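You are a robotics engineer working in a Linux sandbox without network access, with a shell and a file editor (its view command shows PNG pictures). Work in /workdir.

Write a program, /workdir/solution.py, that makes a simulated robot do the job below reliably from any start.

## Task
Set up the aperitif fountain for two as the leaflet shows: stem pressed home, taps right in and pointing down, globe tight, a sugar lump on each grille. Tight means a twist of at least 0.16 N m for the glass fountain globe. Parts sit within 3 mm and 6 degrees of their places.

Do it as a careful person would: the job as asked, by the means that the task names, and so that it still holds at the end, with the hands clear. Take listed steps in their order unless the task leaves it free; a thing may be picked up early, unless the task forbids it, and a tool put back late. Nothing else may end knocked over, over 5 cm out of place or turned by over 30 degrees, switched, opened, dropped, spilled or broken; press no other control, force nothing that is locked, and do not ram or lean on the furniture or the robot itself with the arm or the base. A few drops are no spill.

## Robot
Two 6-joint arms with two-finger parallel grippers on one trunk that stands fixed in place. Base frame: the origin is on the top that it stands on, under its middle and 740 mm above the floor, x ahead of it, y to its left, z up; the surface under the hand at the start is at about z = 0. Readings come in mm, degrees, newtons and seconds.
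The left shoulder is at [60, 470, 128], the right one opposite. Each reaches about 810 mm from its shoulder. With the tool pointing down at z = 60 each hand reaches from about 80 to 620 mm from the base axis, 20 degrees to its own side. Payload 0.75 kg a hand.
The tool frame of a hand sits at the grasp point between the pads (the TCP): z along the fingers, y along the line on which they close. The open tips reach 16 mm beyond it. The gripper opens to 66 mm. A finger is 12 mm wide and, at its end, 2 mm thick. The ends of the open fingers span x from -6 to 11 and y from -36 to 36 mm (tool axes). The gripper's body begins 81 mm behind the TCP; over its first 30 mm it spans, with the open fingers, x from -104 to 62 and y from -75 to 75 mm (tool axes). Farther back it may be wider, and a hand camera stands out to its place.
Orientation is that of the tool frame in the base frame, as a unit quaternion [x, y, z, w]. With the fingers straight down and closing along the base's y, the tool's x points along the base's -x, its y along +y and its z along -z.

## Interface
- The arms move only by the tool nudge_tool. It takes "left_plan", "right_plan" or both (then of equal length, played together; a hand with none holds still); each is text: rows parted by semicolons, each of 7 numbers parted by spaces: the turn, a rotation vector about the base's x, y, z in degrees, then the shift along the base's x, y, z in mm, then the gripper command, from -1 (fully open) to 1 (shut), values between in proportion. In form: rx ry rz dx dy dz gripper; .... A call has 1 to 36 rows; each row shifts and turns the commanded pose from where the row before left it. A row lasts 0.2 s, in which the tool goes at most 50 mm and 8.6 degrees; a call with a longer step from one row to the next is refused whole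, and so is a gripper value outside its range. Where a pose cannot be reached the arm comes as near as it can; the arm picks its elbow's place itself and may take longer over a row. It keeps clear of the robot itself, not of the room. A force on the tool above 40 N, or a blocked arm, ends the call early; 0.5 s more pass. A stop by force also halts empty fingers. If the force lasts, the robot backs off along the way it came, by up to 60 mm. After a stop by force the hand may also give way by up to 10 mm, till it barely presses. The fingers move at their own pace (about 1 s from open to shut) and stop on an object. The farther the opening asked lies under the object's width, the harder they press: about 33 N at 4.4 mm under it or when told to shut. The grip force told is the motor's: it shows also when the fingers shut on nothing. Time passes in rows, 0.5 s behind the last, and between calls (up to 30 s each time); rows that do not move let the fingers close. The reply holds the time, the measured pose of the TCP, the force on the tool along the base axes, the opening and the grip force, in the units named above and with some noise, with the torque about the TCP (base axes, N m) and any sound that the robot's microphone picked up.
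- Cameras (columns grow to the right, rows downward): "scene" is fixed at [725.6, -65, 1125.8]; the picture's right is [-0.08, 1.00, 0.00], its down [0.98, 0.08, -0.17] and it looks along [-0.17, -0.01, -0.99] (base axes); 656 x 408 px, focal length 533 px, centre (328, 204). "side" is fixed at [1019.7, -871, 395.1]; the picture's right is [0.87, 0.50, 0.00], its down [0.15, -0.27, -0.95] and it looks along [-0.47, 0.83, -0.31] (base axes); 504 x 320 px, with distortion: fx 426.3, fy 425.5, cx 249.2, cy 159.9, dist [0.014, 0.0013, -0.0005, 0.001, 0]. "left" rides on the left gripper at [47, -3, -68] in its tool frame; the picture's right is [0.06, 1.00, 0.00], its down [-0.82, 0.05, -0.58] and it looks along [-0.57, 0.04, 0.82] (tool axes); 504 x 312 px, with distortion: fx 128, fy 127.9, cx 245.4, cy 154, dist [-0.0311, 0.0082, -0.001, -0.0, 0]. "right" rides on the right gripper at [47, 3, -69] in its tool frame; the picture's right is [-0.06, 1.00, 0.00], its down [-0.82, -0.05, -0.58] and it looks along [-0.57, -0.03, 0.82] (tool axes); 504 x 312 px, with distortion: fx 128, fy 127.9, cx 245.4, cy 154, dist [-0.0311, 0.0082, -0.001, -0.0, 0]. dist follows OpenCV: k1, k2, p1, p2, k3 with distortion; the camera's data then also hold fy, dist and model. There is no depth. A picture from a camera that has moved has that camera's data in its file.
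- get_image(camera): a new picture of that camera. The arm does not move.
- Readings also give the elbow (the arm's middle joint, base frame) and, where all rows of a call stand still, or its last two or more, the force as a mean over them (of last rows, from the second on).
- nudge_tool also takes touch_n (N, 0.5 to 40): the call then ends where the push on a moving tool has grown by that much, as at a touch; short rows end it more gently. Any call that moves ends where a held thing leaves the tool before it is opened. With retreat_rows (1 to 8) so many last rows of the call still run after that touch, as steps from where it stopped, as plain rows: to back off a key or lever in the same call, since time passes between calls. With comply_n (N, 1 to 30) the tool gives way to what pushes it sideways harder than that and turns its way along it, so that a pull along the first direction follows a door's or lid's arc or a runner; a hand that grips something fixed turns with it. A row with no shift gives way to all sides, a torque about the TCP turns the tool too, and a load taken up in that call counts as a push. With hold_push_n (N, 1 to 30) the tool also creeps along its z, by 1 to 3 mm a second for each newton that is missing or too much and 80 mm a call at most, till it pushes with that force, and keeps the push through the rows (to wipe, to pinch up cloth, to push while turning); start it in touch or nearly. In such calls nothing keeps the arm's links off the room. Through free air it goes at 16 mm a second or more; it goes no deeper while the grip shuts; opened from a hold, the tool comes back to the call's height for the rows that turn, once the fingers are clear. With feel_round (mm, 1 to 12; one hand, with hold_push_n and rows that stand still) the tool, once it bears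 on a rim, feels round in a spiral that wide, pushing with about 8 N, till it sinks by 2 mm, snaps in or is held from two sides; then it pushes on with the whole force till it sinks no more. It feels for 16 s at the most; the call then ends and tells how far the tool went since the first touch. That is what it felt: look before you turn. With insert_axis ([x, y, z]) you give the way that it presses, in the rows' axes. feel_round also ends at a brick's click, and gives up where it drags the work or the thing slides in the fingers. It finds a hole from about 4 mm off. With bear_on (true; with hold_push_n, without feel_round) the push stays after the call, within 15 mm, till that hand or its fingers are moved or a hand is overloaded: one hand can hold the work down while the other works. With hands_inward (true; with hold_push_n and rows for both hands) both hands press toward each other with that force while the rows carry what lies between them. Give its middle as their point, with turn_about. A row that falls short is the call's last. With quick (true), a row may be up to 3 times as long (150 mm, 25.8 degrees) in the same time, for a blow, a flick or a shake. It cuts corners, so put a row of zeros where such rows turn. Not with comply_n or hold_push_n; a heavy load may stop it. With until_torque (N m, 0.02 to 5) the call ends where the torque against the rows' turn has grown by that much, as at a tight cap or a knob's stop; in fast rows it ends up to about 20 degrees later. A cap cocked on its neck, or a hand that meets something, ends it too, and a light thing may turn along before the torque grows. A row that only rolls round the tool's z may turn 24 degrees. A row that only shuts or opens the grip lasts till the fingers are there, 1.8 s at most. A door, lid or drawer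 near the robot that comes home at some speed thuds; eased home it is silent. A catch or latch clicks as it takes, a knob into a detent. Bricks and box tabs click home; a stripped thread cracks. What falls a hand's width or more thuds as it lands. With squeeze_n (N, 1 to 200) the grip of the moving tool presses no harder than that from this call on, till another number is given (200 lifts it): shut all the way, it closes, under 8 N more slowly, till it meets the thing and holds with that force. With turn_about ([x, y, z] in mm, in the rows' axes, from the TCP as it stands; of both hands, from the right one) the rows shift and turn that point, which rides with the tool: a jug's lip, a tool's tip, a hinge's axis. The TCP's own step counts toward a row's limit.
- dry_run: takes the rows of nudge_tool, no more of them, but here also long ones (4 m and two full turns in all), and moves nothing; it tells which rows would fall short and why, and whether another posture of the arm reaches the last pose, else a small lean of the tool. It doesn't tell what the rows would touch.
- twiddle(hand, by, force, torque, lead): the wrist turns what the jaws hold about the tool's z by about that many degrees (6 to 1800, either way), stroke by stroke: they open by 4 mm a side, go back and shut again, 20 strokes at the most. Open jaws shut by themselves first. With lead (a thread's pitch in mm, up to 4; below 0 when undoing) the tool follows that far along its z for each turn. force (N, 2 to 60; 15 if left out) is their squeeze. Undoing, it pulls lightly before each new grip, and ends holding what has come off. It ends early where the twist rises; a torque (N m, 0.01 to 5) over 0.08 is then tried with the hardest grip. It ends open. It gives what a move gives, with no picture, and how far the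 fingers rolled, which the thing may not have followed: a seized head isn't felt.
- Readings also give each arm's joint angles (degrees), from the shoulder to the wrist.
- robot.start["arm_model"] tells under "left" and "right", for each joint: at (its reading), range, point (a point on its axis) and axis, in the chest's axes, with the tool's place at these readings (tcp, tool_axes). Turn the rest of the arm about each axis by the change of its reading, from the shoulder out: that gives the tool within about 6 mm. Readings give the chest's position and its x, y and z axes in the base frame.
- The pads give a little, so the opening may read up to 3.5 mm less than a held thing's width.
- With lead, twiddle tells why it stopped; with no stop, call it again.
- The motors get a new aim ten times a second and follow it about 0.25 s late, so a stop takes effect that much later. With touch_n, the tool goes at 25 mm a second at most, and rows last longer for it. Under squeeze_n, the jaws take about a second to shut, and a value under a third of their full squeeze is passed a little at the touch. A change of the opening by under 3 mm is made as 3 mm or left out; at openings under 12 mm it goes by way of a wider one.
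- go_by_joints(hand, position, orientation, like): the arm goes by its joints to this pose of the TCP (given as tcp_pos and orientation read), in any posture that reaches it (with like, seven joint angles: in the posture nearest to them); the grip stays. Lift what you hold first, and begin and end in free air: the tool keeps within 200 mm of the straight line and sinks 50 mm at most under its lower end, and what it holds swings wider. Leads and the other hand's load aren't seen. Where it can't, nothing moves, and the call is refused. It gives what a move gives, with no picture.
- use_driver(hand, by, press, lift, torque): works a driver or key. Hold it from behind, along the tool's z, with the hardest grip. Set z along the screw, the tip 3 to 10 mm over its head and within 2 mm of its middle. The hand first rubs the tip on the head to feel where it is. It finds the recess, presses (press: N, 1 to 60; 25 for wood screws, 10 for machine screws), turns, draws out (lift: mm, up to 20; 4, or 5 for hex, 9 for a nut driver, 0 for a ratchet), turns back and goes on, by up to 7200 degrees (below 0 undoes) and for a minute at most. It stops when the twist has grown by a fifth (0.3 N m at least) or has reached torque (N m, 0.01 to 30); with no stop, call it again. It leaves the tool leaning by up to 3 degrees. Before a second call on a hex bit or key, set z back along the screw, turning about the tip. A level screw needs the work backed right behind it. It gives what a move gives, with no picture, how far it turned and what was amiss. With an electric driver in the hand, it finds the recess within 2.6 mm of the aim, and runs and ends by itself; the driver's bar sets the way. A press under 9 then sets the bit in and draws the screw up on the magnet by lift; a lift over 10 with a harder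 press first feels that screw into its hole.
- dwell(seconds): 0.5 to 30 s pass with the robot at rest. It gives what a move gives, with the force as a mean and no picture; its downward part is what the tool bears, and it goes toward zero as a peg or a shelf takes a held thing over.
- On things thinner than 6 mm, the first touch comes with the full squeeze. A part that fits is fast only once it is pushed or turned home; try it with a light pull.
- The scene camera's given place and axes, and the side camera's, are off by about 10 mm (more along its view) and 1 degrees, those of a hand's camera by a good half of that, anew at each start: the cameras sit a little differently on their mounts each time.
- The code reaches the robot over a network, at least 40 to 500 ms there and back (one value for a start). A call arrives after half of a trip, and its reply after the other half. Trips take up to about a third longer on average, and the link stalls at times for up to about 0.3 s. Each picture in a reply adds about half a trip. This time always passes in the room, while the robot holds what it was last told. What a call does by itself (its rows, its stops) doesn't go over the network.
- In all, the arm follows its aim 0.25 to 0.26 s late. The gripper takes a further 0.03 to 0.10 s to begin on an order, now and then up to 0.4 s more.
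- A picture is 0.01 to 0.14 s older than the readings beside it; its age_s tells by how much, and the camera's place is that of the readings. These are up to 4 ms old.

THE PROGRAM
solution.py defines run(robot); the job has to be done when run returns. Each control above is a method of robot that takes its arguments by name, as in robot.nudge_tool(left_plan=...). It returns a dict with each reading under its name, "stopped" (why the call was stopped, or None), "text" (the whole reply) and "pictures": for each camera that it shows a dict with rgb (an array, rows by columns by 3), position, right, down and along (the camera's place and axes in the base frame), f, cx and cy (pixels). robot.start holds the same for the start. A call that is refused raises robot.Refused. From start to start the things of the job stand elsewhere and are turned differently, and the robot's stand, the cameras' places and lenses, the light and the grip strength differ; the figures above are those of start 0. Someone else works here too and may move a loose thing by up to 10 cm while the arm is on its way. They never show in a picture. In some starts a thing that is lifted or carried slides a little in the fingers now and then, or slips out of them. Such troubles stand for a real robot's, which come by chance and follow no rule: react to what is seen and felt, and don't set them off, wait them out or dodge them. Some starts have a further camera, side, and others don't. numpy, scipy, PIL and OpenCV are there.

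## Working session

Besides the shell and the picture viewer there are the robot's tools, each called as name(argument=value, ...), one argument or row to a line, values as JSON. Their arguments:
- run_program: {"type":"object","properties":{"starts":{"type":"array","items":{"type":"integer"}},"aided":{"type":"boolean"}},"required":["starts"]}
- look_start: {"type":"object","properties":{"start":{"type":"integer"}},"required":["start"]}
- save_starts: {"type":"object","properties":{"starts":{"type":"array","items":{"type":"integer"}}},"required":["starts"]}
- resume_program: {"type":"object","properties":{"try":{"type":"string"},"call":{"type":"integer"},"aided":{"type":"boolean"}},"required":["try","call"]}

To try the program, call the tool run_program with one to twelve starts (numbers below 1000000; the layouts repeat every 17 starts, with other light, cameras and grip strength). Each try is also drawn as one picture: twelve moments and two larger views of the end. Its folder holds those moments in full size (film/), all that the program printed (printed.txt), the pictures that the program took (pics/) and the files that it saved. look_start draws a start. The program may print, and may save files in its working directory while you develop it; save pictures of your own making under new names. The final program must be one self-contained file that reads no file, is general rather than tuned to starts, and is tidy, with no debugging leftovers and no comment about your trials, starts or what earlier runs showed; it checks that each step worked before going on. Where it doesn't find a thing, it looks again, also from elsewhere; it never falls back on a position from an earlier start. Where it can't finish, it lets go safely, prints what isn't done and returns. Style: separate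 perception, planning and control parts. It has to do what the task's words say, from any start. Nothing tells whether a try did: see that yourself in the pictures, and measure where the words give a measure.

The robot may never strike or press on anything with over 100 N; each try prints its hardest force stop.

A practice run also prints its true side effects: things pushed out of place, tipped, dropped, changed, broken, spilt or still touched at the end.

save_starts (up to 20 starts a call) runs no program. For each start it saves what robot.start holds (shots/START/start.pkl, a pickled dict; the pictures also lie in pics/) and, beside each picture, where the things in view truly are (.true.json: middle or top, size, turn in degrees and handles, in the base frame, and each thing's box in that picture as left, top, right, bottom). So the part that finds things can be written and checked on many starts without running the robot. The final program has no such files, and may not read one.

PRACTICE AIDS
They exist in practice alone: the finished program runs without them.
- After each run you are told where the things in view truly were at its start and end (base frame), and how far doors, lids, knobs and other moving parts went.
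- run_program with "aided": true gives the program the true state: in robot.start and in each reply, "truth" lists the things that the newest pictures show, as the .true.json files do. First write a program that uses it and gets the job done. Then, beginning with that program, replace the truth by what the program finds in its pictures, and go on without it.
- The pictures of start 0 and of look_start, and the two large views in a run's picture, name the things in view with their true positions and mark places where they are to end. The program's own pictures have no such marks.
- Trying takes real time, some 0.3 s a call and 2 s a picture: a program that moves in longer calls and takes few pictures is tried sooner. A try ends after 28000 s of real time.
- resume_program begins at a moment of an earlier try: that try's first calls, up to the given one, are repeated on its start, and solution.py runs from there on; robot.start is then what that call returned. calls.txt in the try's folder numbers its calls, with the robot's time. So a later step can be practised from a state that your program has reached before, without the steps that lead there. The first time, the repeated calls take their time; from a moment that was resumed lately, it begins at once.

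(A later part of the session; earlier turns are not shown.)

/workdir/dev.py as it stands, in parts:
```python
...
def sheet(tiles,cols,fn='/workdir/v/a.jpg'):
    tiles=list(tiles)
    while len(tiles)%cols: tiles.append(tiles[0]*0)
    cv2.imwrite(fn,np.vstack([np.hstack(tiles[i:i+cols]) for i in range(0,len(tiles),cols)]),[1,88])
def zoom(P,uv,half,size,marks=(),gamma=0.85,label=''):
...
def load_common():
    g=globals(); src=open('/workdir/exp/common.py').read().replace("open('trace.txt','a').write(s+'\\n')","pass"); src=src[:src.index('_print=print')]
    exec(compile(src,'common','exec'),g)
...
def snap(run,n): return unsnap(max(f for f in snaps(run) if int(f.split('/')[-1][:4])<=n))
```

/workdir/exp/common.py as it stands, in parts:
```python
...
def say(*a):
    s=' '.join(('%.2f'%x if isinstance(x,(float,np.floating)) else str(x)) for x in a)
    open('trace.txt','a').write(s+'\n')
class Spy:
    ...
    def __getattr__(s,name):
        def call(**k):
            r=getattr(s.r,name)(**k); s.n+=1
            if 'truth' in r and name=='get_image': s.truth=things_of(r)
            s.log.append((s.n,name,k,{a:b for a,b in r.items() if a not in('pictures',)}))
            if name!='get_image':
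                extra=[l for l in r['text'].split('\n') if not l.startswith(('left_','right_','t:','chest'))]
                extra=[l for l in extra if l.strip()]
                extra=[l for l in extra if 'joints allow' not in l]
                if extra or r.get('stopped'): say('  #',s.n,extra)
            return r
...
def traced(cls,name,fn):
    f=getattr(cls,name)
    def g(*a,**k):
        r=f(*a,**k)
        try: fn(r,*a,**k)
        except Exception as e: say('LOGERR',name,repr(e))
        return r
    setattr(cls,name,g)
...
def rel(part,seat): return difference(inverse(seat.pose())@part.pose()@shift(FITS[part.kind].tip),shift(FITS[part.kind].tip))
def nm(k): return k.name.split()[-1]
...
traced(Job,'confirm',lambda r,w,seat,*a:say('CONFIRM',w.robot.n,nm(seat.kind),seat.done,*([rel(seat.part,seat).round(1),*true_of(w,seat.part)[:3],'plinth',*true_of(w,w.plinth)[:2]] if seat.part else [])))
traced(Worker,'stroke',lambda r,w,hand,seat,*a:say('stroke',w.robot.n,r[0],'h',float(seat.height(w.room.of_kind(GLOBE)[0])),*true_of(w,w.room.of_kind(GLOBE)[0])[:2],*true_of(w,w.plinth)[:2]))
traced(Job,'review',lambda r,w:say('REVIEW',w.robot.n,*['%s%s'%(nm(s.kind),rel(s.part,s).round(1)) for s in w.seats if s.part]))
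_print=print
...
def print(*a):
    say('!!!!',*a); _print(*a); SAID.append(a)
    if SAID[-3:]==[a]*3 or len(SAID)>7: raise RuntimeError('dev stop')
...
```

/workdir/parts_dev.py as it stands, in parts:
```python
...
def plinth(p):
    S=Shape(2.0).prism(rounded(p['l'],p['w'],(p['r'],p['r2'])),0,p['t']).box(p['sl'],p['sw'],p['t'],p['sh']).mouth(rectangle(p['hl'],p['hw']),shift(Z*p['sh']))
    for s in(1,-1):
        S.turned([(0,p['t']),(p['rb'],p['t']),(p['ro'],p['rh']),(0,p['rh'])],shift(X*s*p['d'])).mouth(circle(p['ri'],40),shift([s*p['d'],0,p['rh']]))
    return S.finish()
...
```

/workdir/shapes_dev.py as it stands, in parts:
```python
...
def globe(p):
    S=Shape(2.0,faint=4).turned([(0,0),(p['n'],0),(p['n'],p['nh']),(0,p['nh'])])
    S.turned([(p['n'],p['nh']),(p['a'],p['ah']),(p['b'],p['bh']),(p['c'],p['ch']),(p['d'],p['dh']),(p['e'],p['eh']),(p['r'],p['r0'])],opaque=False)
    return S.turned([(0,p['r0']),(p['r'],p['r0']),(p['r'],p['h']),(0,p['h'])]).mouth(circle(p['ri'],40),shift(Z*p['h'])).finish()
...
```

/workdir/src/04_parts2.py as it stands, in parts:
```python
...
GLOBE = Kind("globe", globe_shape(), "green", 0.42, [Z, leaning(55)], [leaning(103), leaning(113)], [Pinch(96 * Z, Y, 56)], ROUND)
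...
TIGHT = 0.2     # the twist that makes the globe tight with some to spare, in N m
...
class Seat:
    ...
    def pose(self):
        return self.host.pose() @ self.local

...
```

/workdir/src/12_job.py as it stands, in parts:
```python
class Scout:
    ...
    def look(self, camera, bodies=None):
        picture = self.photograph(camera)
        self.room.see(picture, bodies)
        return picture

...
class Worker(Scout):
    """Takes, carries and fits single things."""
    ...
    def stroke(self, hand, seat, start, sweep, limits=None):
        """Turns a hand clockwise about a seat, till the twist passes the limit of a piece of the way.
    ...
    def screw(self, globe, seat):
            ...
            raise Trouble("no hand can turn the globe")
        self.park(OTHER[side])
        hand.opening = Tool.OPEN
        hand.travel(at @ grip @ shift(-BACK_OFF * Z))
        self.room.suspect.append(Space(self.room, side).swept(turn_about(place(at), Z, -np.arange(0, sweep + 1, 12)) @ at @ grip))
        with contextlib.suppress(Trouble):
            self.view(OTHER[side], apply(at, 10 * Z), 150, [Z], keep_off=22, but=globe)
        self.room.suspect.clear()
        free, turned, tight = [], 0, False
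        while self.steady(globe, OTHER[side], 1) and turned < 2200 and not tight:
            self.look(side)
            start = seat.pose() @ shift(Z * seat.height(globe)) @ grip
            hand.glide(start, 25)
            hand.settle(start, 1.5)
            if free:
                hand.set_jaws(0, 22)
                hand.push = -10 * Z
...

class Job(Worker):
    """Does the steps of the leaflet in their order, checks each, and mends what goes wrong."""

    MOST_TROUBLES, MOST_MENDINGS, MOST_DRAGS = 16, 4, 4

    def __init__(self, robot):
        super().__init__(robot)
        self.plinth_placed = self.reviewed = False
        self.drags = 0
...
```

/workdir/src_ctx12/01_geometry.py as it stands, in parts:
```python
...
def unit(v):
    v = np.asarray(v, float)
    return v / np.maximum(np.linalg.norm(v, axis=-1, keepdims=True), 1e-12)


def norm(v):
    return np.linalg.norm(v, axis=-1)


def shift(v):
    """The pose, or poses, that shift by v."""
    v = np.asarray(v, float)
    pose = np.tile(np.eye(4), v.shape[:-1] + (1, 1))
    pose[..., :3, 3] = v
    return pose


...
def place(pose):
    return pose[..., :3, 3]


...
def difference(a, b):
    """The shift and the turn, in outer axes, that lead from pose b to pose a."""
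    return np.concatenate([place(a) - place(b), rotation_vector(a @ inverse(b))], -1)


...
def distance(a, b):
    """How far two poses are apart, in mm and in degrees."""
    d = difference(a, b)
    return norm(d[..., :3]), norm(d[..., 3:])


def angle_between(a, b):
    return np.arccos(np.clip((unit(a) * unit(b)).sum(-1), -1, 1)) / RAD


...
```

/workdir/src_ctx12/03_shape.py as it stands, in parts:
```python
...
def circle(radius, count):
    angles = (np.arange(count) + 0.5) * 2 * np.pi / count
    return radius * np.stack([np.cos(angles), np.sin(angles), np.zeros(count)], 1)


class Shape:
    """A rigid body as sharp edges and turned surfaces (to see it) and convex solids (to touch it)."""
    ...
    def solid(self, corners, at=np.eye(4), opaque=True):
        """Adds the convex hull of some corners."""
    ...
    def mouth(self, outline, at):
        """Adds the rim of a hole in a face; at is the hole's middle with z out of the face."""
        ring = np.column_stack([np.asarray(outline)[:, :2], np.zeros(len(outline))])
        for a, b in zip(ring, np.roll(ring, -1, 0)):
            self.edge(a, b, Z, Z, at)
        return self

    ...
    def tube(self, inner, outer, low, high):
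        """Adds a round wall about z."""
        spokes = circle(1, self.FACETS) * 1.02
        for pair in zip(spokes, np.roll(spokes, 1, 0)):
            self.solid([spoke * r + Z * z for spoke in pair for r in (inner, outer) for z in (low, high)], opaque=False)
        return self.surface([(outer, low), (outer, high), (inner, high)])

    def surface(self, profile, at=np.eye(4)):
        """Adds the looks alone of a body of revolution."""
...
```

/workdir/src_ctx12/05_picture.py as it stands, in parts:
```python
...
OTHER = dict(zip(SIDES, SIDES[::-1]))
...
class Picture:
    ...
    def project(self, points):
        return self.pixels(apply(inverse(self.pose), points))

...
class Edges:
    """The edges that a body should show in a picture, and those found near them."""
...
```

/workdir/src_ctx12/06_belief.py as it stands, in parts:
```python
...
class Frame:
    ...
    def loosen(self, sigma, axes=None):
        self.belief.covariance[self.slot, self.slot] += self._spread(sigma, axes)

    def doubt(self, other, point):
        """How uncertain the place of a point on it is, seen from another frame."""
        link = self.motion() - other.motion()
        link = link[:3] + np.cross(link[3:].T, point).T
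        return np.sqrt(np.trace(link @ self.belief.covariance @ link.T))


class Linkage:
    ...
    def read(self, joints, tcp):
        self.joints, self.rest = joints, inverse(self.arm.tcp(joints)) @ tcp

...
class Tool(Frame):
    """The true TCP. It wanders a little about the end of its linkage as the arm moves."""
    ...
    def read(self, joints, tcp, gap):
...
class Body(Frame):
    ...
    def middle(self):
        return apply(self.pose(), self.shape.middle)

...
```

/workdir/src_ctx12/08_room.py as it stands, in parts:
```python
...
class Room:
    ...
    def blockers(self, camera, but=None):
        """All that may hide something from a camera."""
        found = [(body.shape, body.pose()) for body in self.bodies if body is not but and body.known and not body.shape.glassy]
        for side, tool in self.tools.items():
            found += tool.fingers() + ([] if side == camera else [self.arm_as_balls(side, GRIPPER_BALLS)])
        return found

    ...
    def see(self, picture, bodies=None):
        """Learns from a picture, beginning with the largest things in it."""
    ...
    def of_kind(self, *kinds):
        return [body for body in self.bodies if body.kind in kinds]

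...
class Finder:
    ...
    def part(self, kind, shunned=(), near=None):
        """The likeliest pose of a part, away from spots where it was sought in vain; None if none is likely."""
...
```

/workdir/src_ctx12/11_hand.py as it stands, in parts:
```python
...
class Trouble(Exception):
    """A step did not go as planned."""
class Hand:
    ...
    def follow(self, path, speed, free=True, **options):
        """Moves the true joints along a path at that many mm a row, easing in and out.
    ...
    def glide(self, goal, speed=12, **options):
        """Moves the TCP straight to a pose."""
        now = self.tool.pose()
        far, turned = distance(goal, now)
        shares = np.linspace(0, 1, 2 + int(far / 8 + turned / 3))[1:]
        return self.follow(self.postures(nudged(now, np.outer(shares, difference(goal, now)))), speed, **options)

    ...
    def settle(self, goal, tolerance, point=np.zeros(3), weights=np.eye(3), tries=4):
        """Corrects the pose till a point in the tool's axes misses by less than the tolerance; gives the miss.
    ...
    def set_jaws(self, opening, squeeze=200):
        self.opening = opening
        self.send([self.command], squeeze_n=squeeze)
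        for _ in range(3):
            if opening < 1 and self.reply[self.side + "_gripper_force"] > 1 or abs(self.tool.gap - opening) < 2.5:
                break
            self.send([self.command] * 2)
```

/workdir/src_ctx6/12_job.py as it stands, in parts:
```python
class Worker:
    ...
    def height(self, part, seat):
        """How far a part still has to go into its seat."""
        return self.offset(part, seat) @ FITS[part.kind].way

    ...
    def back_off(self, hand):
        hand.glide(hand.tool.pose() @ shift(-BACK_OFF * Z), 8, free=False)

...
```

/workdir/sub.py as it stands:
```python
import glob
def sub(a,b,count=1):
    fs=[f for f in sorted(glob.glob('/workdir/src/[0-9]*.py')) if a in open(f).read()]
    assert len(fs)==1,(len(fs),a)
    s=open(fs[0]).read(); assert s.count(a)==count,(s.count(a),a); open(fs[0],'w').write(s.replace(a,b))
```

```bash
cd /workdir; cat > /tmp/e.py <<'EOF'
from sub import sub
s=open('src/12_job.py').read()
a=s.index('        free, turned, tight = [], 0, False'); b=s.index('class Job(Worker)')
s=s[:a]+'''        self.look(OTHER[side])
        free, turned = [], 0
        while True:
            globe.loosen([0.2, 0.2, 1, 0.2, 0.2, 0])
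            self.look(side)
            start = seat.pose() @ shift(Z * seat.height(globe)) @ grip
            hand.glide(start, 25)
            hand.settle(start, 1.5)
            if free:
                hand.set_jaws(0, 22)
                hand.push = -10 * Z
            limits = np.quantile(free, 0.3, 0) + TIGHT if free else np.full(sweep // 9, np.inf)
            twists, way_back = self.stroke(hand, seat, start, sweep, limits)
            hand.set_jaws(Tool.OPEN)
            turned += 9 * len(twists) * bool(free)
            excess = (twists - limits[:len(twists)])[-2:]
            tight = excess.min() > 0 and (seat.height(globe) < 2 or turned > 1000)
            if self.plinth_moved(OTHER[side], 5 if excess.max() > -TIGHT / 2 else 1) or tight or turned > 2200:
                break
            free += [twists] * (len(twists) == len(limits))
            hand.follow(way_back, 30)
        hand.back_off()
        if not tight:
            raise Trouble("the globe did not get tight")

    def plinth_moved(self, camera, doubt):
        """Whether a camera shows that the plinth has left its place, which is in that much doubt."""
        before = self.plinth.pose()
        self.plinth.loosen([doubt, doubt, 0, 0, 0, doubt])
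        self.look(camera)
        return self.plinth.match is not None and self.plinth.match < 0.25 or distance(self.plinth.pose(), before)[0] > 5


'''+s[b:]
open('src/12_job.py','w').write(s)
EOF
python3 /tmp/e.py; python3 - <<'EOF'
s=open('/workdir/exp/common.py').read()
s=s.replace("""                extra=[l for l in extra if 'joints allow' not in l]""","""                extra=[l for l in extra if 'joints allow' not in l and 'stops so far' not in l]""")
s=s.replace("""traced(Job,'review',""","""_refit=Worker.refit_held
def refit_held(w,hand,part,pictures):
    a=part.local; _refit(w,hand,part,pictures)
    if part.local is not a: say('  REFIT',w.robot.n,nm(part.kind),difference(part.local@shift(part.shape.middle),a@shift(part.shape.middle)).round(1))
Worker.refit_held=refit_held
traced(Worker,'centre',lambda r,w,hand,part,seat,*a:say('centred',w.robot.n,rel(part,seat)))
traced(Job,'review',""")
s=s.replace("""say('stroke',w.robot.n,r[0],'h',""","""say('stroke',w.robot.n,r[0],'gap',hand.tool.gap,'h',""")
open('/workdir/exp/common.py','w').write(s)
EOF
./build.sh exp/common.py; ls runs/032_start10/ck | tail -8; echo /workdir/runs/032_start10/ck/0717_next.pkl > exp/resume.txt; ./tr.sh 032 10 | awk '/^CONFIRM.*lump/{n++} n==2' | grep -v "^ fit\|^choose\|^stroke" | head -100 | cut -c1-110
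```

```text
2893 solution.py
0561_next.pkl
0606_next.pkl
0612_next.pkl
0717_next.pkl
0989_next.pkl
0995_recover.pkl
1002_next.pkl
1013_next.pkl
CONFIRM 312 lump True [-1.1 -0.5 -0.4 -0.3 -0.1 -0.6] [508, -96, 110] 109 0 plinth [487, -31, 19] -71.00
 slow fit_lying 12s
lifted 333 tap [3. 0. 1. 0.5 3.5 0. ] 0.56 [497, 270, 59] -103 15 est [506.78 273.44 56.65] -102.85 17.91
 measured 340 [464, 35, 160] 109 1 est [473.25 36.83 161.18] 109.01 0.25
 measured 345 [466, 30, 159] 109 1 est [475.38 32.08 160.36] 108.69 0.74
 pressed 352 left 5.09 push 3 
 measured 356 [465, 32, 156] 107 3 est [474.45 34.93 156.74] 107.16 2.73
 pressed 362 left -0.52 push 0 
 pressed 371 left 0.24 push 4.50 
home 371 [-1.36 -3.77 -1.34 0.06 -0.37 0.34] False
 measured 374 [476, 9, 160] 106 0 est [485.86 10.83 159.92] 107.47 0.37
inside 374 [-0.22 -1.04 -0.24 0. 0.51 -0.69]
CONFIRM 379 tap True [ 0.2 0.4 -0.1 0.4 1.3 -1.9] [476, 9, 159] 106 2 plinth [488, -32, 19] -72.00
lifted 390 tap [-0.7 0.3 0.4 -0.6 -0.3 -0.3] 0.57 [548, -197, 61] -70 90 est [ 559.3 -195.39 60.05] -69.84 89.
 measured 398 [508, -98, 163] -72 2 est [517.84 -97.27 163.04] -71.99 0.59
 measured 401 [508, -93, 161] -71 1 est [517.84 -92.31 160.77] -70.91 0.73
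 pressed 407 left 5.40 push 3 
 measured 411 [509, -94, 161] -72 1 est [518.77 -92.88 161.57] -71.10 1.84
 pressed 419 left 4.88 push 3 
 measured 423 [507, -93, 158] -71 1 est [517.34 -92.04 158.42] -70.68 0.39
 pressed 433 left 6.51 push 3 
 measured 437 [508, -95, 161] -73 0 est [517.89 -92.98 162.61] -72.38 0.77
 pressed 445 left -0.95 push 1.50 
 pressed 458 left 2.04 push 6 
home 458 [ 0.44 0.94 0.36 -0.14 0.29 -0.43] False
 measured 461 [501, -71, 160] -71 0 est [511.17 -69.35 160.41] -71.93 0.96
inside 461 [-0.19 0.32 0.66 -0.01 0.86 0.08]
CONFIRM 466 tap True [-0.3 -0.9 0.7 0.7 1.1 0.8] [501, -71, 159] -72 2 plinth [488, -31, 19] -72.00
 slow fit_lying 13s
lifted 485 key [-0.1 1.9 0.1 -0.6 -0. 0.1] 0.46 [502, -430, 69] 8 1 est [ 513.28 -429.78 68.38] -173.79 2.94
 measured 495 [509, -100, 206] 110 3 est [519.09 -98.23 205.26] -70.59 1.22
 measured 499 [509, -100, 196] 110 5 est [519.56 -98.03 194.72] -70.30 2.16
 pressed 509 left -1.23 push 0 
 pressed 525 left -0.23 push 10 
home 525 [ 0.56 0.54 -5.23 0.47 0.01 -0.22] False
 measured 528 [508, -100, 176] 107 3 est [514.43 -99.83 174.65] -70.75 8.77
 measured 533 [512, -98, 200] 105 10 est [521.33 -97.18 198.67] -72.60 5.70
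 pressed 542 left -1.80 push 1.50 
 pressed 553 left 3.90 push 12 
home 553 [ 0.29 0.38 -1.1 0.45 0.33 -0.32] False
 measured 556 [511, -98, 175] 106 2 est [520.57 -96.95 173.87] -71.57 4.91
inside 556 [-0.01 -2.36 -0.02 -4.61 -0.35 -0.68]
CONFIRM 561 key True [-0.2 -0.2 0.9 -0.2 -0.1 2.7] [511, -98, 176] 105 2 plinth [488, -31, 19] -72.00
lifted 573 key [-1.2 0.4 3.9 -2.8 -5. -0.1] 0.49 [617, 146, 56] 133 1 est [627.42 146.25 54.14] 132.80 5.00
 measured 579 [467, 37, 203] 106 1 est [477.06 38.91 203.26] 106.64 0.91
 measured 582 [468, 37, 199] 106 2 est [478.09 39.41 198.73] 105.80 2.24
 pressed 586 left -0.51 push 1.50 
 pressed 598 left 3.84 push 12 
home 598 [ 0.83 1.11 -1.16 0.22 0.38 -0.11] False
 measured 601 [466, 36, 175] 107 3 est [476.15 37.84 175.44] 106.87 2.03
inside 601 [-0.12 -0.03 1.31 0.61 0.04 -0.93]
CONFIRM 606 key True [ 0.2 0.2 0.8 -0.1 0.6 0.9] [466, 36, 176] 107 2 plinth [488, -31, 19] -72.00
REVIEW 612 stem[ 0.1 -0. 0. -0.1 0.1 -0.1] glass[ 1.1 1.1 0.7 0.9 -0.3 -0.5] glass[ 0.4 0.2 0.5 -0.5 -0.3 0.1]
lifted 624 globe [ 0.3 -0.3 1.9 -4.2 -1. -0.1] 0.58 [392, -220, 102] 170 1 est [ 404.64 -214.82 100.43] -15.32
 measured 630 [488, -37, 251] -171 5 est [500.04 -30.59 250.49] -71.92 0.17
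 measured 634 [487, -37, 244] -171 5 est [497.86 -30.04 243.7 ] -71.70 1.73
 pressed 642 left 4.06 push 1.50 
 measured 646 [488, -37, 248] -171 4 est [498.67 -30.69 247.33] -71.93 0.60
 pressed 653 left 4.36 push 1.50 
 measured 657 [488, -36, 246] -171 4 est [499.51 -29.87 245.78] -71.51 0.73
 pressed 662 left 4.06 push 1.50 
 measured 666 [486, -36, 249] -171 4 est [496.92 -30.05 247.96] -71.61 0.28
 pressed 674 left 3.97 push 1.50 
 measured 679 [487, -36, 246] -171 5 est [498.47 -29.73 245.8 ] -71.90 0.54
 pressed 685 left 4.16 push 1.50 
 measured 689 [487, -36, 249] -171 4 est [498.59 -29.85 248.97] -71.96 0.70
 pressed 693 left 4.21 push 1.50 
 measured 697 [487, -36, 248] -171 3 est [499.01 -33.93 248.67] -71.59 3.09
 pressed 701 left -0.07 push 0 
 pressed 704 left 10.06 push 1.50 
home 704 [-0.76 -0.77 5.06 0.02 0.54 -0.03] False
 measured 707 [486, -32, 234] -171 0 est [498.72 -30.1 233.87] -72.33 0.35
inside 707 [ 0.33 0.1 5.35 0.1 0.26 -0.43]
CONFIRM 717 globe False [-0.2 -0. 5.7 0.3 -0.2 -0.2] [486, -31, 233] 154 0 plinth [488, -31, 19] -72.00
!!!! Trouble: the right arm met something on its way.
```

```bash
cd /workdir; python3 rl.py 032.10 globe 614 700 | cut -c1-200; python3 zz.py globe 75 032.10:624 032.10:626 032.10:633 032.10:634 032.10:679 032.10:697
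```

```text
614 r  [ 149.4 -151.1   60. ] -> [ 149.4 -151.1   60. ] true [ 149.5 -151.6   60. ] err [-0.   0.5  0. ] pli:0.61 gri:0.60 gla:0.52
616 r  [ 149.4 -151.1   60. ] -> [ 149.4 -151.1   60. ] true [ 149.5 -151.6   60. ] err [-0.   0.5  0. ] pli:0.58 gri:0.66 gri:0.43 ste:0.58 tap:0.29 tap:0.37 gla:0.57 key:0.44
618 r  [ 149.5 -150.8   60. ] -> [ 149.2 -150.9   60. ] true [ 149.5 -151.6   60. ] err [-0.3  0.7 -0. ] pli:0.65 gri:0.58 gri:0.60 ste:0.62 gla:0.73 gla:0.51
620 r  [ 149.2 -150.9   60. ] -> [ 149.3 -150.8   60. ] true [ 149.5 -151.6   60. ] err [-0.2  0.8 -0. ] pli:0.65 gri:0.60 gri:0.56 ste:0.64 gla:0.71 gla:0.59 lum:0.64
624 r held [ 151.7 -149.   100.6] -> [ 146.9 -147.   100.1] true [ 150.1 -149.7  102. ] err [-3.1  2.7 -1.9] pli:0.65 gri:0.70 gri:0.56 ste:0.67 tap:0.79 gla:0.71 gla:0.54 lum:0.74
626 r held [  3.4   1.7 257.6] -> [  4.6   2.8 257.9] true [  8.2  -0.6 259. ] err [-3.6  3.3 -1.1] pli:0.67 gri:0.25 ste:0.20 tap:0.52 key:0.23
629 r held [  2.2   1.1 249.6] -> [  1.9   1.2 250. ] true [  5.7  -1.9 251. ] err [-3.8  3.1 -1. ] pli:0.70 gri:0.25 ste:0.29 tap:0.54 key:0.28
630 l held [  1.9   1.2 250. ] -> [  1.9   1.4 250. ] true [  5.7  -1.9 251. ] err [-3.8  3.2 -1. ] pli:0.56 gri:0.53 gri:0.88 ste:0.49 tap:0.66 tap:0.42 gla:0.29 key:0.31 key:0.35
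633 r held [  1.    0.4 243.2] -> [  0.8  -0.1 243.2] true [  5.4  -2.8 244. ] err [-4.6  2.7 -0.8] pli:0.72 gri:0.27 ste:0.27 tap:0.53 key:0.21
634 l held [  0.8  -0.1 243.2] -> [  0.8  -0.  243.2] true [  5.4  -2.8 244. ] err [-4.6  2.8 -0.8] pli:0.61 gri:0.54 gri:0.79 ste:0.53 tap:0.68 gla:0.24 key:0.34
645 r held [  1.4  -0.3 246.5] -> [  1.4  -0.1 246.9] true [  5.7  -1.9 248. ] err [-4.3  1.7 -1.1] pli:0.67 gri:0.27 ste:0.27 tap:0.53 key:0.29
646 l held [  1.4  -0.1 246.9] -> [  1.5   0.  246.8] true [  5.7  -1.9 248. ] err [-4.3  1.9 -1.2] pli:0.61 gri:0.57 ste:0.55 tap:0.70 gla:0.26 key:0.41
656 r held [  1.    0.4 245.3] -> [  0.8   1.  245.4] true [  4.8  -1.5 246. ] err [-3.9  2.6 -0.6] pli:0.68 gri:0.29 ste:0.19 tap:0.47 key:0.33
657 l held [  0.8   1.  245.4] -> [  0.8   1.2 245.3] true [  4.8  -1.5 246. ] err [-3.9  2.7 -0.7] pli:0.65 gri:0.53 ste:0.57 tap:0.70 gla:0.32 key:0.37
665 r held [  0.4  -1.3 247.3] -> [  0.3  -1.5 247.5] true [  4.1  -3.4 249. ] err [-3.8  2.  -1.5] pli:0.68 gri:0.24 ste:0.23 tap:0.52 key:0.34
666 l held [  0.3  -1.5 247.5] -> [  0.3  -1.4 247.5] true [  4.1  -3.4 249. ] err [-3.8  2.  -1.5] pli:0.63 gri:0.57 gri:0.67 ste:0.57 tap:0.69 tap:0.37 gla:0.41 key:0.36
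678 r held [  0.3  -0.3 244.9] -> [  0.3   0.2 245.4] true [  4.4  -2.5 246. ] err [-4.1  2.7 -0.6] pli:0.66 gri:0.32 ste:0.22 tap:0.51 key:0.29
679 l held [  0.3   0.2 245.4] -> [  0.3   0.1 245.3] true [  4.4  -2.5 246. ] err [-4.1  2.6 -0.7] pli:0.72 gri:0.51 gri:0.62 ste:0.64 tap:0.57 tap:0.67 gla:0.43 lum:0.74 key:0.46 key:0.45
688 r held [  0.9   0.1 248.4] -> [  0.5   0.1 248.6] true [  4.4  -2.5 249. ] err [-3.9  2.6 -0.4] pli:0.66 gri:0.27 ste:0.21 tap:0.47 key:0.32
689 l held [  0.5   0.1 248.6] -> [  0.5   0.1 248.5] true [  4.4  -2.5 249. ] err [-3.9  2.6 -0.5] pli:0.72 gri:0.51 gri:0.75 ste:0.67 tap:0.56 tap:0.67 gla:0.37 lum:0.74 key:0.47 key:0.43
696 r held [  0.6  -1.2 247.5] -> [  0.9  -0.2 247.5] true [  4.4  -2.5 248. ] err [-3.5  2.3 -0.5] pli:0.67 gri:0.25 tap:0.49 key:0.34
697 l held [  0.9  -0.2 247.5] -> [  0.9  -0.2 247.4] true [  4.4  -2.5 248. ] err [-3.5  2.3 -0.6] pli:0.70 gri:0.49 gri:0.76 ste:0.63 tap:0.59 tap:0.67 gla:0.47 lum:0.73 key:0.46 key:0.46
```

View /workdir/v/a.jpg

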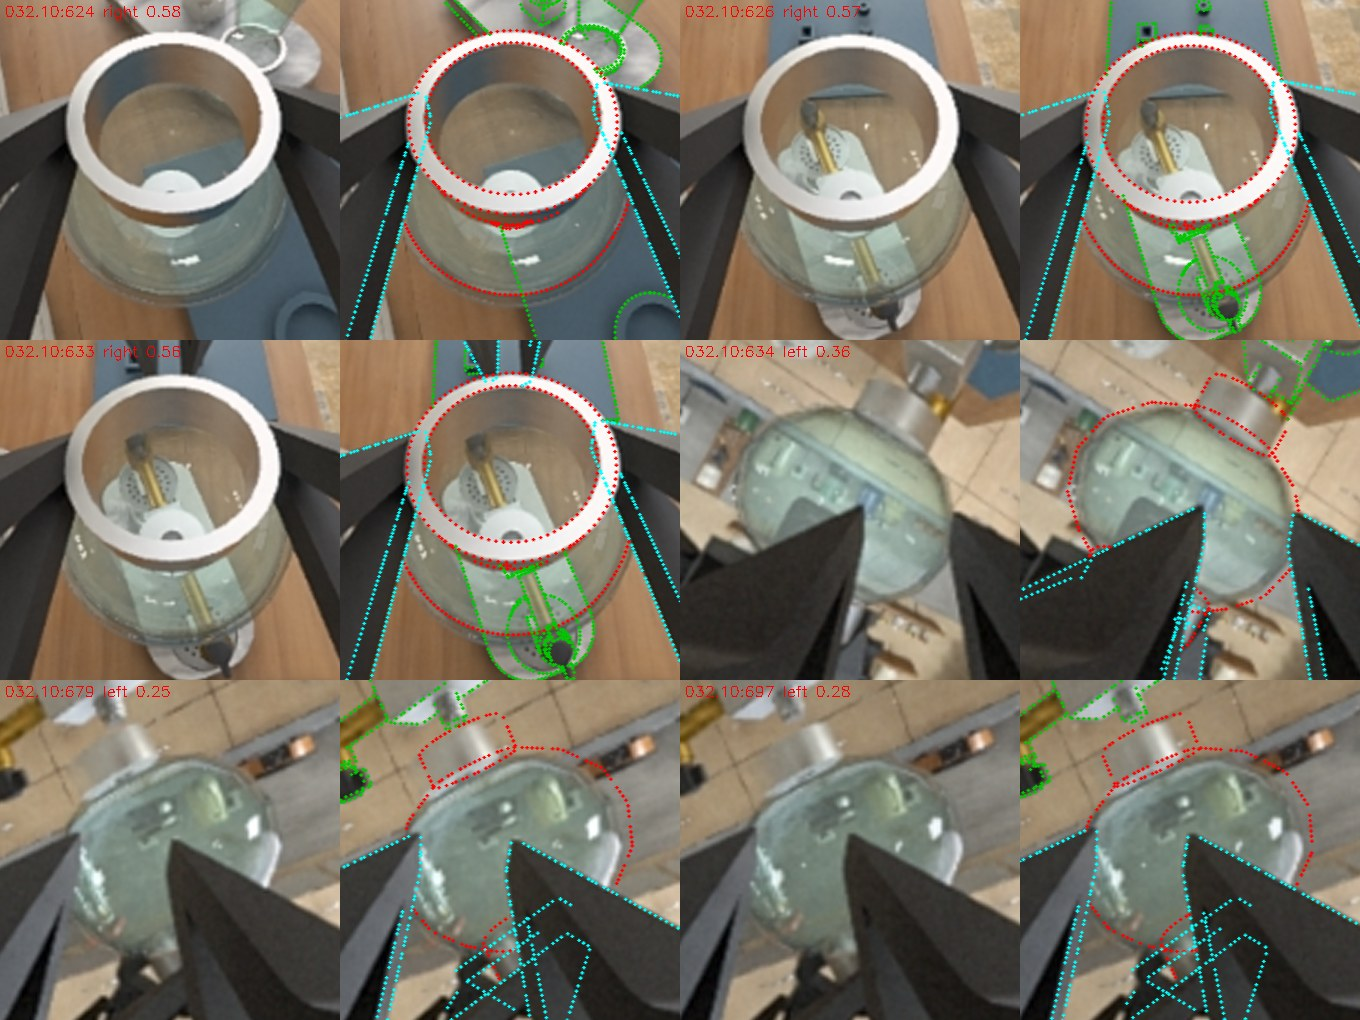

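```bash
cd /workdir; cat src/03_shape.py; sed -n 1,48p src/04_parts2.py; sed -n 58,72p src/04_parts2.py
```

```text
SPOKES = unit([p for p in itertools.product((-1, 0, 1), repeat=3) if any(p)])     # directions all round


def along(a, b, step):
    """Points spread evenly between a and b, without the ends."""
    count = sample_count(norm(np.subtract(b, a)), step)
    return np.add(a, np.outer((np.arange(count) + 0.5) / count, np.subtract(b, a)))


def sample_count(length, step):
    return max(1, int(round(length / step)))


def rectangle(length, width):
    return np.array([[1, 1], [-1, 1], [-1, -1], [1, -1]]) * [length / 2, width / 2]


def circle(radius, count):
    angles = (np.arange(count) + 0.5) * 2 * np.pi / count
    return radius * np.stack([np.cos(angles), np.sin(angles), np.zeros(count)], 1)


class Shape:
    """A rigid body as sharp edges and turned surfaces (to see it) and convex solids (to touch it)."""

    FACETS = 12

    def __init__(self, step, shade=0, glassy=False, bevels=SPOKES):
        self.step = step
        self.bevels = bevels                # normals of further planes that touch the solids, for an exacter clearance
        self.shade = shade                  # -1: darker than what lies behind it, 1: brighter
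        self.glassy = glassy                # seen by its green tint alone
        self.rims = np.zeros((0, 4, 3))     # point, tangent and the normals of both faces
        self.limbs = np.zeros((0, 3, 3))    # centre, axis and (radius, normal outward, normal along)
        self.planes = np.zeros((0, self.FACETS + 2, 4))
        self.opaque = np.zeros(0, bool)
        self.corners = []

    def edge(self, a, b, normal_a, normal_b, at=np.eye(4)):
        rows = [[p, unit(np.subtract(b, a)), unit(normal_a), unit(normal_b)] for p in along(a, b, self.step)]
        return self._add_rims(np.array(rows), at)

    def solid(self, corners, at=np.eye(4), opaque=True):
        """Adds the convex hull of some corners."""
        corners = apply(at, corners)
        planes = ConvexHull(corners).equations
        planes = planes[np.unique(planes.round(3), axis=0, return_index=True)[1]]
        width = max(len(planes), self.planes.shape[1])
        self.planes = np.concatenate([self.planes[:, np.arange(width) % self.planes.shape[1]],
                                      planes[None, np.arange(width) % len(planes)]])
        self.opaque = np.append(self.opaque, opaque)
        self.corners.append(corners)
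        return self

    def prism(self, outline, low, high, at=np.eye(4)):
        """Adds an upright prism over a convex outline that runs anticlockwise."""
        ring = np.column_stack([outline, np.zeros(len(outline))])
        following = np.roll(ring, -1, 0)
        walls = unit(np.cross(following - ring, Z))
        for a, b, wall, before in zip(ring, following, walls, np.roll(walls, 1, 0)):
            self.edge(a + low * Z, b + low * Z, wall, -Z, at).edge(a + high * Z, b + high * Z, wall, Z, at)
            if angle_between(wall, before) > 40:
                self.edge(a + low * Z, a + high * Z, wall, before, at)
        return self.solid(np.vstack([ring + low * Z, ring + high * Z]), at)

    def box(self, length, width, low, high, at=np.eye(4)):
        return self.prism(rectangle(length, width), low, high, at)

    def mouth(self, outline, at):
        """Adds the rim of a hole in a face; at is the hole's middle with z out of the face."""
        ring = np.column_stack([np.asarray(outline)[:, :2], np.zeros(len(outline))])
        for a, b in zip(ring, np.roll(ring, -1, 0)):
            self.edge(a, b, Z, Z, at)
        return self

    def turned(self, profile, at=np.eye(4), opaque=True):
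        """Adds a body of revolution about z; the profile of (radius, z) runs up its outside."""
        for a, b in zip(profile, profile[1:]):
            if b[1] > a[1]:
                self.solid(np.vstack([circle(r, self.FACETS) + Z * z for r, z in (a, b)]), at, opaque)
        return self if self.glassy else self.surface(profile, at)

    def tube(self, inner, outer, low, high):
        """Adds a round wall about z."""
        spokes = circle(1, self.FACETS) * 1.02
        for pair in zip(spokes, np.roll(spokes, 1, 0)):
            self.solid([spoke * r + Z * z for spoke in pair for r in (inner, outer) for z in (low, high)], opaque=False)
        return self.surface([(outer, low), (outer, high), (inner, high)])

    def surface(self, profile, at=np.eye(4)):
        """Adds the looks alone of a body of revolution."""
        runs = np.diff(profile, axis=0)
        normals = unit(np.stack([runs[:, 1], -runs[:, 0]], 1))
        for (radius, z), a, b in zip(profile[1:], normals, normals[1:]):
            out = circle(1, max(10, sample_count(2 * np.pi * radius, self.step)))
            faces = [out * n[0] + Z * n[1] for n in (a, b)]
            self._add_rims(np.stack([out * radius + Z * z, np.cross(Z, out), *faces], 1), at)
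        for a, b, normal in zip(profile, profile[1:], normals):
            if normal[0] > 0.01:
                rows = [[apply(at, Z * z), at[:3, 2], [radius, *normal]] for radius, z in along(a, b, self.step)]
                self.limbs = np.concatenate([self.limbs, rows])
        return self

    def _add_rims(self, rows, at):
        rows = rows @ at[:3, :3].T
        rows[:, 0] += place(at)
        self.rims = np.concatenate([self.rims, rows])
        return self

    def finish(self):
        corners = np.vstack(self.corners)
        self.middle = (corners.min(0) + corners.max(0)) / 2
        self.radius = norm(corners - self.middle).max()
        self.hull = corners[ConvexHull(corners).vertices]
        bevels = [np.column_stack([self.bevels, -(solid @ self.bevels.T).max(0)]) for solid in self.corners]
        self.bounds = np.concatenate([self.planes, bevels], 1).swapaxes(0, 1).astype(np.float32)
        return self

    def clearance(self, points):
        """How far points in the shape's own axes lie outside it; never too much."""
        flat = np.vstack([points.reshape(-1, 3).T, np.ones(points.size // 3)]).astype(np.float32)
        heights = self.bounds[0] @ flat
        for planes in self.bounds[1:]:
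            np.maximum(heights, planes @ flat, heights)
        return heights.min(0).reshape(points.shape[:-1])

    def hides(self, eye, points, slack=0.35):
        """Which points, in the shape's own axes, it hides from the eye."""
        planes = self.planes[self.opaque]
        if not len(planes) or not len(points):
            return np.zeros(len(points), bool)
        start = planes[..., :3] @ eye + planes[..., 3] + slack
        rate = ((points - eye) @ planes[..., :3].reshape(-1, 3).T).reshape(-1, *start.shape)
        crossing = -start / np.where(np.abs(rate) < 1e-9, 1e-9, rate)
        enter = np.where(rate <= -1e-9, crossing, 0).max(2)
        leave = np.where(rate > -1e-9, crossing, 1).min(2)
        return (enter < leave).any(1)

    def outline(self, eye):
        """The edges seen from an eye in the shape's own axes: points, tangents, outward directions.

        The outward direction is zero for an edge that is not on a contour; blunt and glassy edges show only there.
        """
        point, tangent, face_a, face_b = np.moveaxis(self.rims, 1, 0)
        view = unit(eye - point)
        facing = np.stack([(face_a * view).sum(1), (face_b * view).sum(1)])
        outward = np.where(facing.min(0)[:, None] < 0.05, face_a + face_b, 0)
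        blunt = (1e-6 < norm(face_a - face_b)) & (norm(face_a - face_b) < 0.55)
        shown = np.where(blunt | self.glassy, facing[0] * facing[1] < 0, facing.max(0) > 0.05)
        rows = [np.stack([point, tangent, outward], 1)[shown]]
        centre, axis, (radius, across, lengthwise) = self.limbs[:, 0], self.limbs[:, 1], self.limbs[:, 2].T[..., None]
        height = ((eye - centre) * axis).sum(1, keepdims=True)
        radial = eye - centre - axis * height
        cosine = (radius - lengthwise * height / across) / np.maximum(norm(radial), 1e-6)[:, None]
        sine = np.sqrt(np.maximum(1 - cosine ** 2, 0))
        for side in (1, -1):
            out = unit(radial) * cosine + np.cross(axis, unit(radial)) * side * sine
            limb = [centre + out * radius, axis * across - out * lengthwise, out * across + axis * lengthwise]
            rows.append(np.stack(limb, 1)[np.abs(cosine[:, 0]) < 0.97])
        rows = np.concatenate(rows)
        return np.moveaxis(rows[~self.hides(eye, rows[:, 0])], 1, 0)


SLAB, SOCKET_TOP, RING_X, BOARD_TOP = 19.5, 38.0, 70.0, 8.0
HEAD_END, HEAD_TOP, TAP_HEIGHT, BARREL_X = 22.0, 155.8, 144.0, 48.0


def plinth_shape():
    shape = Shape(2.0).prism(rounded(250, 120, (45, 29)), 0, SLAB).box(33.8, 27.4, SLAB, SOCKET_TOP)
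    shape.mouth(rectangle(21, 15), shift(Z * SOCKET_TOP))
    for side in (1, -1):
        shape.turned([(0, SLAB), (28.8, SLAB), (28.1, 24.4), (0, 24.4)], shift(X * side * RING_X))
        shape.mouth(circle(25.1, 40), shift([side * RING_X, 0, 24.4]))
    return shape


def board_shape(side):
    """The board for the stem (side 1) or for the globe (side -1) with the holders on it."""
    shape = Shape(3.0).box(290, 270, 0, BOARD_TOP).box(9.5, 19.6, BOARD_TOP, 29, shift([-36.7 * side, -25, 0]))
    for x in (20, 90):
        shape.turned([(11, BOARD_TOP), (11, 22), (0, 22)], shift([x * side, -25, 0]))
    if side > 0:
        return shape.box(34, 28, BOARD_TOP, 21.5, shift([-30, 70, 0]))
    return shape.turned([(26, BOARD_TOP), (26, 13.7), (0, 13.7)], shift(65 * Y))


def leaflet_shape():
    """The leaning card, from the middle of its lower edge; x points out of its face."""
    shape = Shape(8.0, bevels=apply(turn(Y, -27), SPOKES)).box(4, 420, 0, 297, turn(Y, -27) @ shift(-2 * X))
    return shape.solid([(x, y, z) for y in (-210, 210) for x, z in ((-5, 0), (-140, 262), (-195, 0))], opaque=False)


def stem_shape():
    shape = Shape(1.5).box(20, 13.4, 2, 18.2).box(2 * HEAD_END, 24.8, 132.2, HEAD_TOP)
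    shape.turned([(0, 18.2), (17, 18.2), (17, 22.4), (7.5, 30.3), (8, 40), (12.4, 55.2), (7.15, 86.6),
                  (7.25, 100), (7.05, 117.5), (12, 132.2)]).turned([(5, HEAD_TOP), (5, 167), (0, 167)])
    for side in (1, -1):
        shape.mouth(rectangle(11.7, 11.7), frame([side * HEAD_END, 0, TAP_HEIGHT], side * X, Z))
    return shape


def glass_shape():
    """Its tint changes at the edge of the foot, in the bowl's wall, round the bowl's bottom, and at both edges of the brim."""
    shape = Shape(1.5, shade=1, glassy=True)
    shape.turned([(0, 0), (24, 0), (24, 4), (9.4, 14.8), (20.3, 30), (25.8, 61), (25.9, 82), (0, 82)], opaque=False)
    shape.surface([(0, 0), (24, 0), (24, 4), (8, 15.5)]).surface([(8, 15.5), (17.6, 30.5), (23.2, 61), (24, 72), (25.3, 82)])
    return shape.surface([(9.3, 23.9), (8.3, 22), (9.3, 20.1)]).surface([(25.9, 81.9), (25.9, 82), (23.5, 82), (23.5, 81.9)])


    return shape.mouth(circle(6, 16), barrel @ shift(12.3 * Z))


def key_shape():
    shape = Shape(1.0).box(27.4, 4.6, 21, 29.5)
    return shape.turned([(0, 0), (2.7, 0), (4, 2), (4, 15.5), (8, 15.5), (8, 17), (7, 17), (7, 30), (0, 30)])


def globe_shape():
    shape = Shape(2.0).turned([(0, 0), (19, 0), (19, 14), (0, 14)])
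    shape.turned([(19, 14), (34.8, 22.7), (46.3, 36.2), (50, 51.8), (46.3, 67.5), (37, 78.7), (28, 86)], opaque=False)
    return shape.turned([(0, 86), (28, 86), (28, 104), (0, 104)]).mouth(circle(23.3, 40), shift(104 * Z))


@dataclasses.dataclass
```

```bash
cd /workdir; sed -n '/^class Edges/,$p' src/05_picture.py
```

```text
class Edges:
    """The edges that a body should show in a picture, and those found near them."""

    FAINT = 6.0     # the contrast of an edge that is half trusted

    def __init__(self, picture, shape, pose, blockers=(), spacing=2.0):
        eye = place(picture.pose)
        self.picture = picture
        self.layer, self.noise = (picture.greenery, 0.75) if shape.glassy else (picture.colours, 0.45)
        local, tangents, outward = shape.outline(apply(inverse(pose), eye))
        points, tangents, outward = apply(pose, local), tangents @ pose[:3, :3].T, outward @ pose[:3, :3].T
        tangents *= np.where((np.cross(points - eye, tangents) * outward).sum(1) < 0, -1, 1)[:, None]
        pixels = picture.project(points)
        runs = (picture.project(points + 0.1 * tangents) - pixels) / 0.1
        lengths = norm(runs) * shape.step
        keep = picture.inside(pixels) & (np.cumsum(np.minimum(lengths / spacing, 1)) % 1 < lengths / spacing)
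        if shape.glassy:    # its tint tells only before the table, and from above the foot's edge is lost in what is under it
            keep &= angle_between(points - eye, -Z) < 76
            keep &= (local[:, 2] > 10) | (angle_between(eye - place(pose), pose[:3, 2]) > 25)
        for other, at in blockers:
            middle = apply(at, other.middle) - eye
            rays = points - eye
            nearest = rays * np.clip(rays @ middle / (rays * rays).sum(1), 0, 1)[:, None]
            test = keep & (norm(nearest - middle) < other.radius)
            keep[test] = ~other.hides(apply(inverse(at), eye), apply(inverse(at), points[test]), slack=0.1)
        self.local, self.pixels, self.contours = local[keep], pixels[keep], outward[keep].any(1)
        self.normals = unit(runs[keep] @ [[0, 1], [-1, 0]])
        self.shades = shape.shade * self.contours
        self.count = keep.sum()

    def search(self, reach):
        self.offsets, self.strengths = self.layer.edges_across(self.pixels, self.normals, self.shades, reach)
        return self

    def across(self, points):
        return ((self.picture.project(points) - self.pixels) * self.normals).sum(-1)

    def rows(self, pose):
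        """How far each edge moves across itself, in pixels, with the body's motion."""
        points = apply(pose, self.local)
        probes = self.across(points + 0.05 * np.eye(4, 3)[:, None])
        pull = (probes[:3] - probes[3]).T / 0.05
        return np.hstack([pull, np.cross(points, pull)])

    def measure(self, pose, width):
        """Residuals in pixels, their weights, and their change with the body's motion."""
        misses = self.offsets - self.across(apply(pose, self.local))[:, None]
        trust = self.strengths ** 2 / (self.strengths ** 2 + self.FAINT ** 2)
        merit = trust * np.sqrt(self.strengths) * np.exp(-0.5 * (misses / width) ** 2)
        rows, best = np.arange(self.count), merit.argmax(1)
        residuals = misses[rows, best]
        weights = trust[rows, best] / (1 + (residuals / width) ** 2) ** 2 * np.where(self.contours, 1, 0.6)
        return residuals, weights, self.rows(pose)

    def information(self, pose, width, most=40, swelling=0.3):
        """What the edges tell about the body's motion, as information matrix and pull.

        Edges next to each other share their errors, so no more than some of them count; and the
        whole contour may look swollen or shrunk by blur.
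        """
        residuals, weights, rows = self.measure(pose, width)
        weights = weights * min(1, most / max(weights.sum(), 1e-6)) / self.noise ** 2
        rows = np.column_stack([rows, self.contours])
        information, pull = rows.T @ (rows * weights[:, None]), rows.T @ (weights * residuals)
        share = information[:-1, -1] / (information[-1, -1] + swelling ** -2)
        return information[:-1, :-1] - np.outer(share, information[-1, :-1]), pull[:-1] - share * pull[-1]

    def match(self, pose):
        """The share of the edges that are found where the pose puts them."""
        return self.measure(pose, 1.2)[1].sum() / np.where(self.contours, 1, 0.6).sum()
```

```bash
cd /workdir; cat > gb5.py <<'EOF'
# globe in the hand: first look after the lift, with truth
exec(open('/workdir/dev.py').read()); load_common()
tiles=[]
for run in sorted(os.listdir('runs')):
    if not os.path.exists(f'runs/{run}/trace.txt') or run<'026': continue
    for l in open(f'runs/{run}/trace.txt'):
        w=l.split()
        if l.startswith('lifted') and w[2]=='globe':
            try: room,P,T=snap(run,int(w[1]))
            except Exception as e: print(run,e); continue
            g=room.of_kind(GLOBE)[0]; t=[x for x in T if x['name']=='glass fountain globe'][0]
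            a=angle_between(g.pose()[:3,2],Z); b0=g.pose(); room.see(P); P.pose=room.cameras[P.camera].pose()
            print(run,w[1],'tilt before %.1f after %.1f true %s match %.2f moved'%(a,angle_between(g.pose()[:3,2],Z),t['tilt'],g.match),distance(g.pose(),b0)[1].round(1))
            tiles.append(zoom(P,P.project(g.middle()),P.focal[0]*75/norm(g.middle()-place(P.pose)),460,[(Edges(P,g.shape,g.pose(),room.blockers(P.camera,g)).pixels,(0,0,255))],label=run))
sheet(tiles[-6:],3)
EOF
export OMP_NUM_THREADS=1; python3 gb5.py; cat > /tmp/e.py <<'EOF'
from sub import sub
sub('''    def tube(self, inner, outer, low, high):''','''    def tube(self, inner, outer, low, high, opaque=False):''')
sub('''for z in (low, high)], opaque=False)''','''for z in (low, high)], opaque=opaque)''')
sub('''    shape = Shape(2.0).turned([(0, 0), (19, 0), (19, 14), (0, 14)])
''','''    shape = Shape(2.0).turned([(0, 0), (19, 0), (19, 14), (0, 14)]).mouth(circle(5.5, 12), shift(14 * Z))
''')
sub('''    return shape.turned([(0, 86), (28, 86), (28, 104), (0, 104)]).mouth(circle(23.3, 40), shift(104 * Z))''',
'''    shape.solid(np.vstack([circle(28, Shape.FACETS) + z * Z for z in (86, 104)]), opaque=False)
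    return shape.tube(23.3, 27.4, 86, 104, True).mouth(circle(23.3, 40), shift(104 * Z))''')
EOF
cp src/03_shape.py src/04_parts2.py /tmp/; sed -n '/^class Kind/,/^class Pinch/p' src/04_parts2.py src/04_parts.py | head -40
```

```text
030_start0 824 tilt before 54.3 after 54.3 true 4 match 0.29 moved 0.1
030_start0 860 tilt before 54.7 after 48.2 true 48 match 0.74 moved 6.5
030_start1 834 tilt before 0.3 after 0.7 true 1 match 0.74 moved 0.8
030_start3 614 tilt before 0.4 after 0.9 true 1 match 0.81 moved 0.5
030_start9 577 tilt before 0.5 after 0.5 true 0 match 0.60 moved 0.2
032_start10 624 tilt before 0.4 after 4.0 true 1 match 0.58 moved 4.4
032_start11 658 tilt before 103.2 after 103.5 true 103 match 0.75 moved 0.6
class Kind:
    """A kind of thing: its shape and colour, how it can lie, where it can be pinched, and its symmetry."""

    def __init__(self, name, shape, colour, least_match=0.45, rests=(Z,), ups=(), pinches=(), alike=(np.eye(4),)):
        self.name, self.shape, self.colour, self.least_match = name, shape.finish(), colour, least_match
        self.rests = rests          # its own directions that point up when it lies firmly on the table
        self.ups = (*rests, *ups)   # and those that do when it is found lying about
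        self.pinches = pinches      # middle, closing axis, width and cost
        self.alike = np.array(alike)
        self.leanings = []          # directions all round, one for all that are alike
        for up in (turn(Z, bearing)[:3, :3] @ leaning(tilt) for tilt in range(0, 181, 20) for bearing in range(0, 360, 15)):
            if all(angle_between(self.alike[:, :3, :3] @ up, other).min() > (19 if len(alike) > 4 else 27) for other in self.leanings):
                self.leanings.append(up)
        points = shape.rims[:, 0]
        chosen = [points[0]]
        while len(chosen) < 40 and cdist(points, chosen).min(1).max() > 7:
            chosen.append(points[cdist(points, chosen).min(1).argmax()])
        self.balls = np.array([[*point, 3, 0] for point in chosen])


def rounded(length, width, radii):
    """A rectangle with round corners of one radius at +x and another at -x."""
    outline = []
    for quarter, corner in enumerate(rectangle(2, 2)):
        radius, angles = radii[int(corner[0] < 0)], (quarter + np.linspace(0, 1, 7)) * np.pi / 2
        outline.extend(corner * [length / 2 - radius, width / 2 - radius] + radius * np.stack([np.cos(angles), np.sin(angles)], 1))
    return np.array(outline)
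```

```bash
cd /workdir; cat > /tmp/e.py <<'EOF'
from sub import sub
sub('''    def tube(self, inner, outer, low, high):
        """Adds a round wall about z."""''','''    def wall(self, inner, outer, low, high, opaque):
        """Adds a round wall about z, without its looks."""''')
sub('''for z in (low, high)], opaque=False)
        return self.surface([(outer, low), (outer, high), (inner, high)])''','''for z in (low, high)], opaque=opaque)
        return self''')
sub('''    return Shape(1.5).turned([(0, 0), (20, 0), (20, 7), (29.2, 7), (29.2, 10)]).tube(27.8, 29.2, 10, 16)''',
'''    shape = Shape(1.5).turned([(0, 0), (20, 0), (20, 7), (29.2, 7), (29.2, 10)])
    return shape.wall(27.8, 29.2, 10, 16, opaque=False).surface([(29.2, 10), (29.2, 16), (27.8, 16)])''')
sub('''    shape = Shape(2.0).turned([(0, 0), (19, 0), (19, 14), (0, 14)])
''','''    """Its foot can be seen through the glass and through the collar."""
    shape = Shape(2.0).turned([(0, 0), (19, 0), (19, 14), (0, 14)]).mouth(circle(5.5, 16), shift(14 * Z))
''')
sub('''    return shape.turned([(0, 86), (28, 86), (28, 104), (0, 104)]).mouth(circle(23.3, 40), shift(104 * Z))''',
'''    shape.turned([(0, 86), (28, 86), (28, 104), (0, 104)], opaque=False).wall(24, 27, 86, 104, opaque=True)
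    return shape.mouth(circle(23.3, 40), shift(104 * Z))''')
sub('''    shares = unit([edges.count for edges in seen]) ** 2''','''    shares = unit([min(edges.count, 80) for edges in seen]) ** 2''')
EOF
python3 /tmp/e.py; python3 gb5.py
```

```text
030_start0 824 tilt before 54.3 after 54.3 true 4 match 0.28 moved 0.1
030_start0 860 tilt before 54.7 after 48.2 true 48 match 0.73 moved 6.5
030_start1 834 tilt before 0.3 after 0.5 true 1 match 0.73 moved 0.6
030_start3 614 tilt before 0.4 after 0.9 true 1 match 0.80 moved 0.5
030_start9 577 tilt before 0.5 after 0.4 true 0 match 0.59 moved 0.1
032_start10 624 tilt before 0.4 after 0.4 true 1 match 0.73 moved 0.8
032_start11 658 tilt before 103.2 after 103.5 true 103 match 0.74 moved 0.6
```

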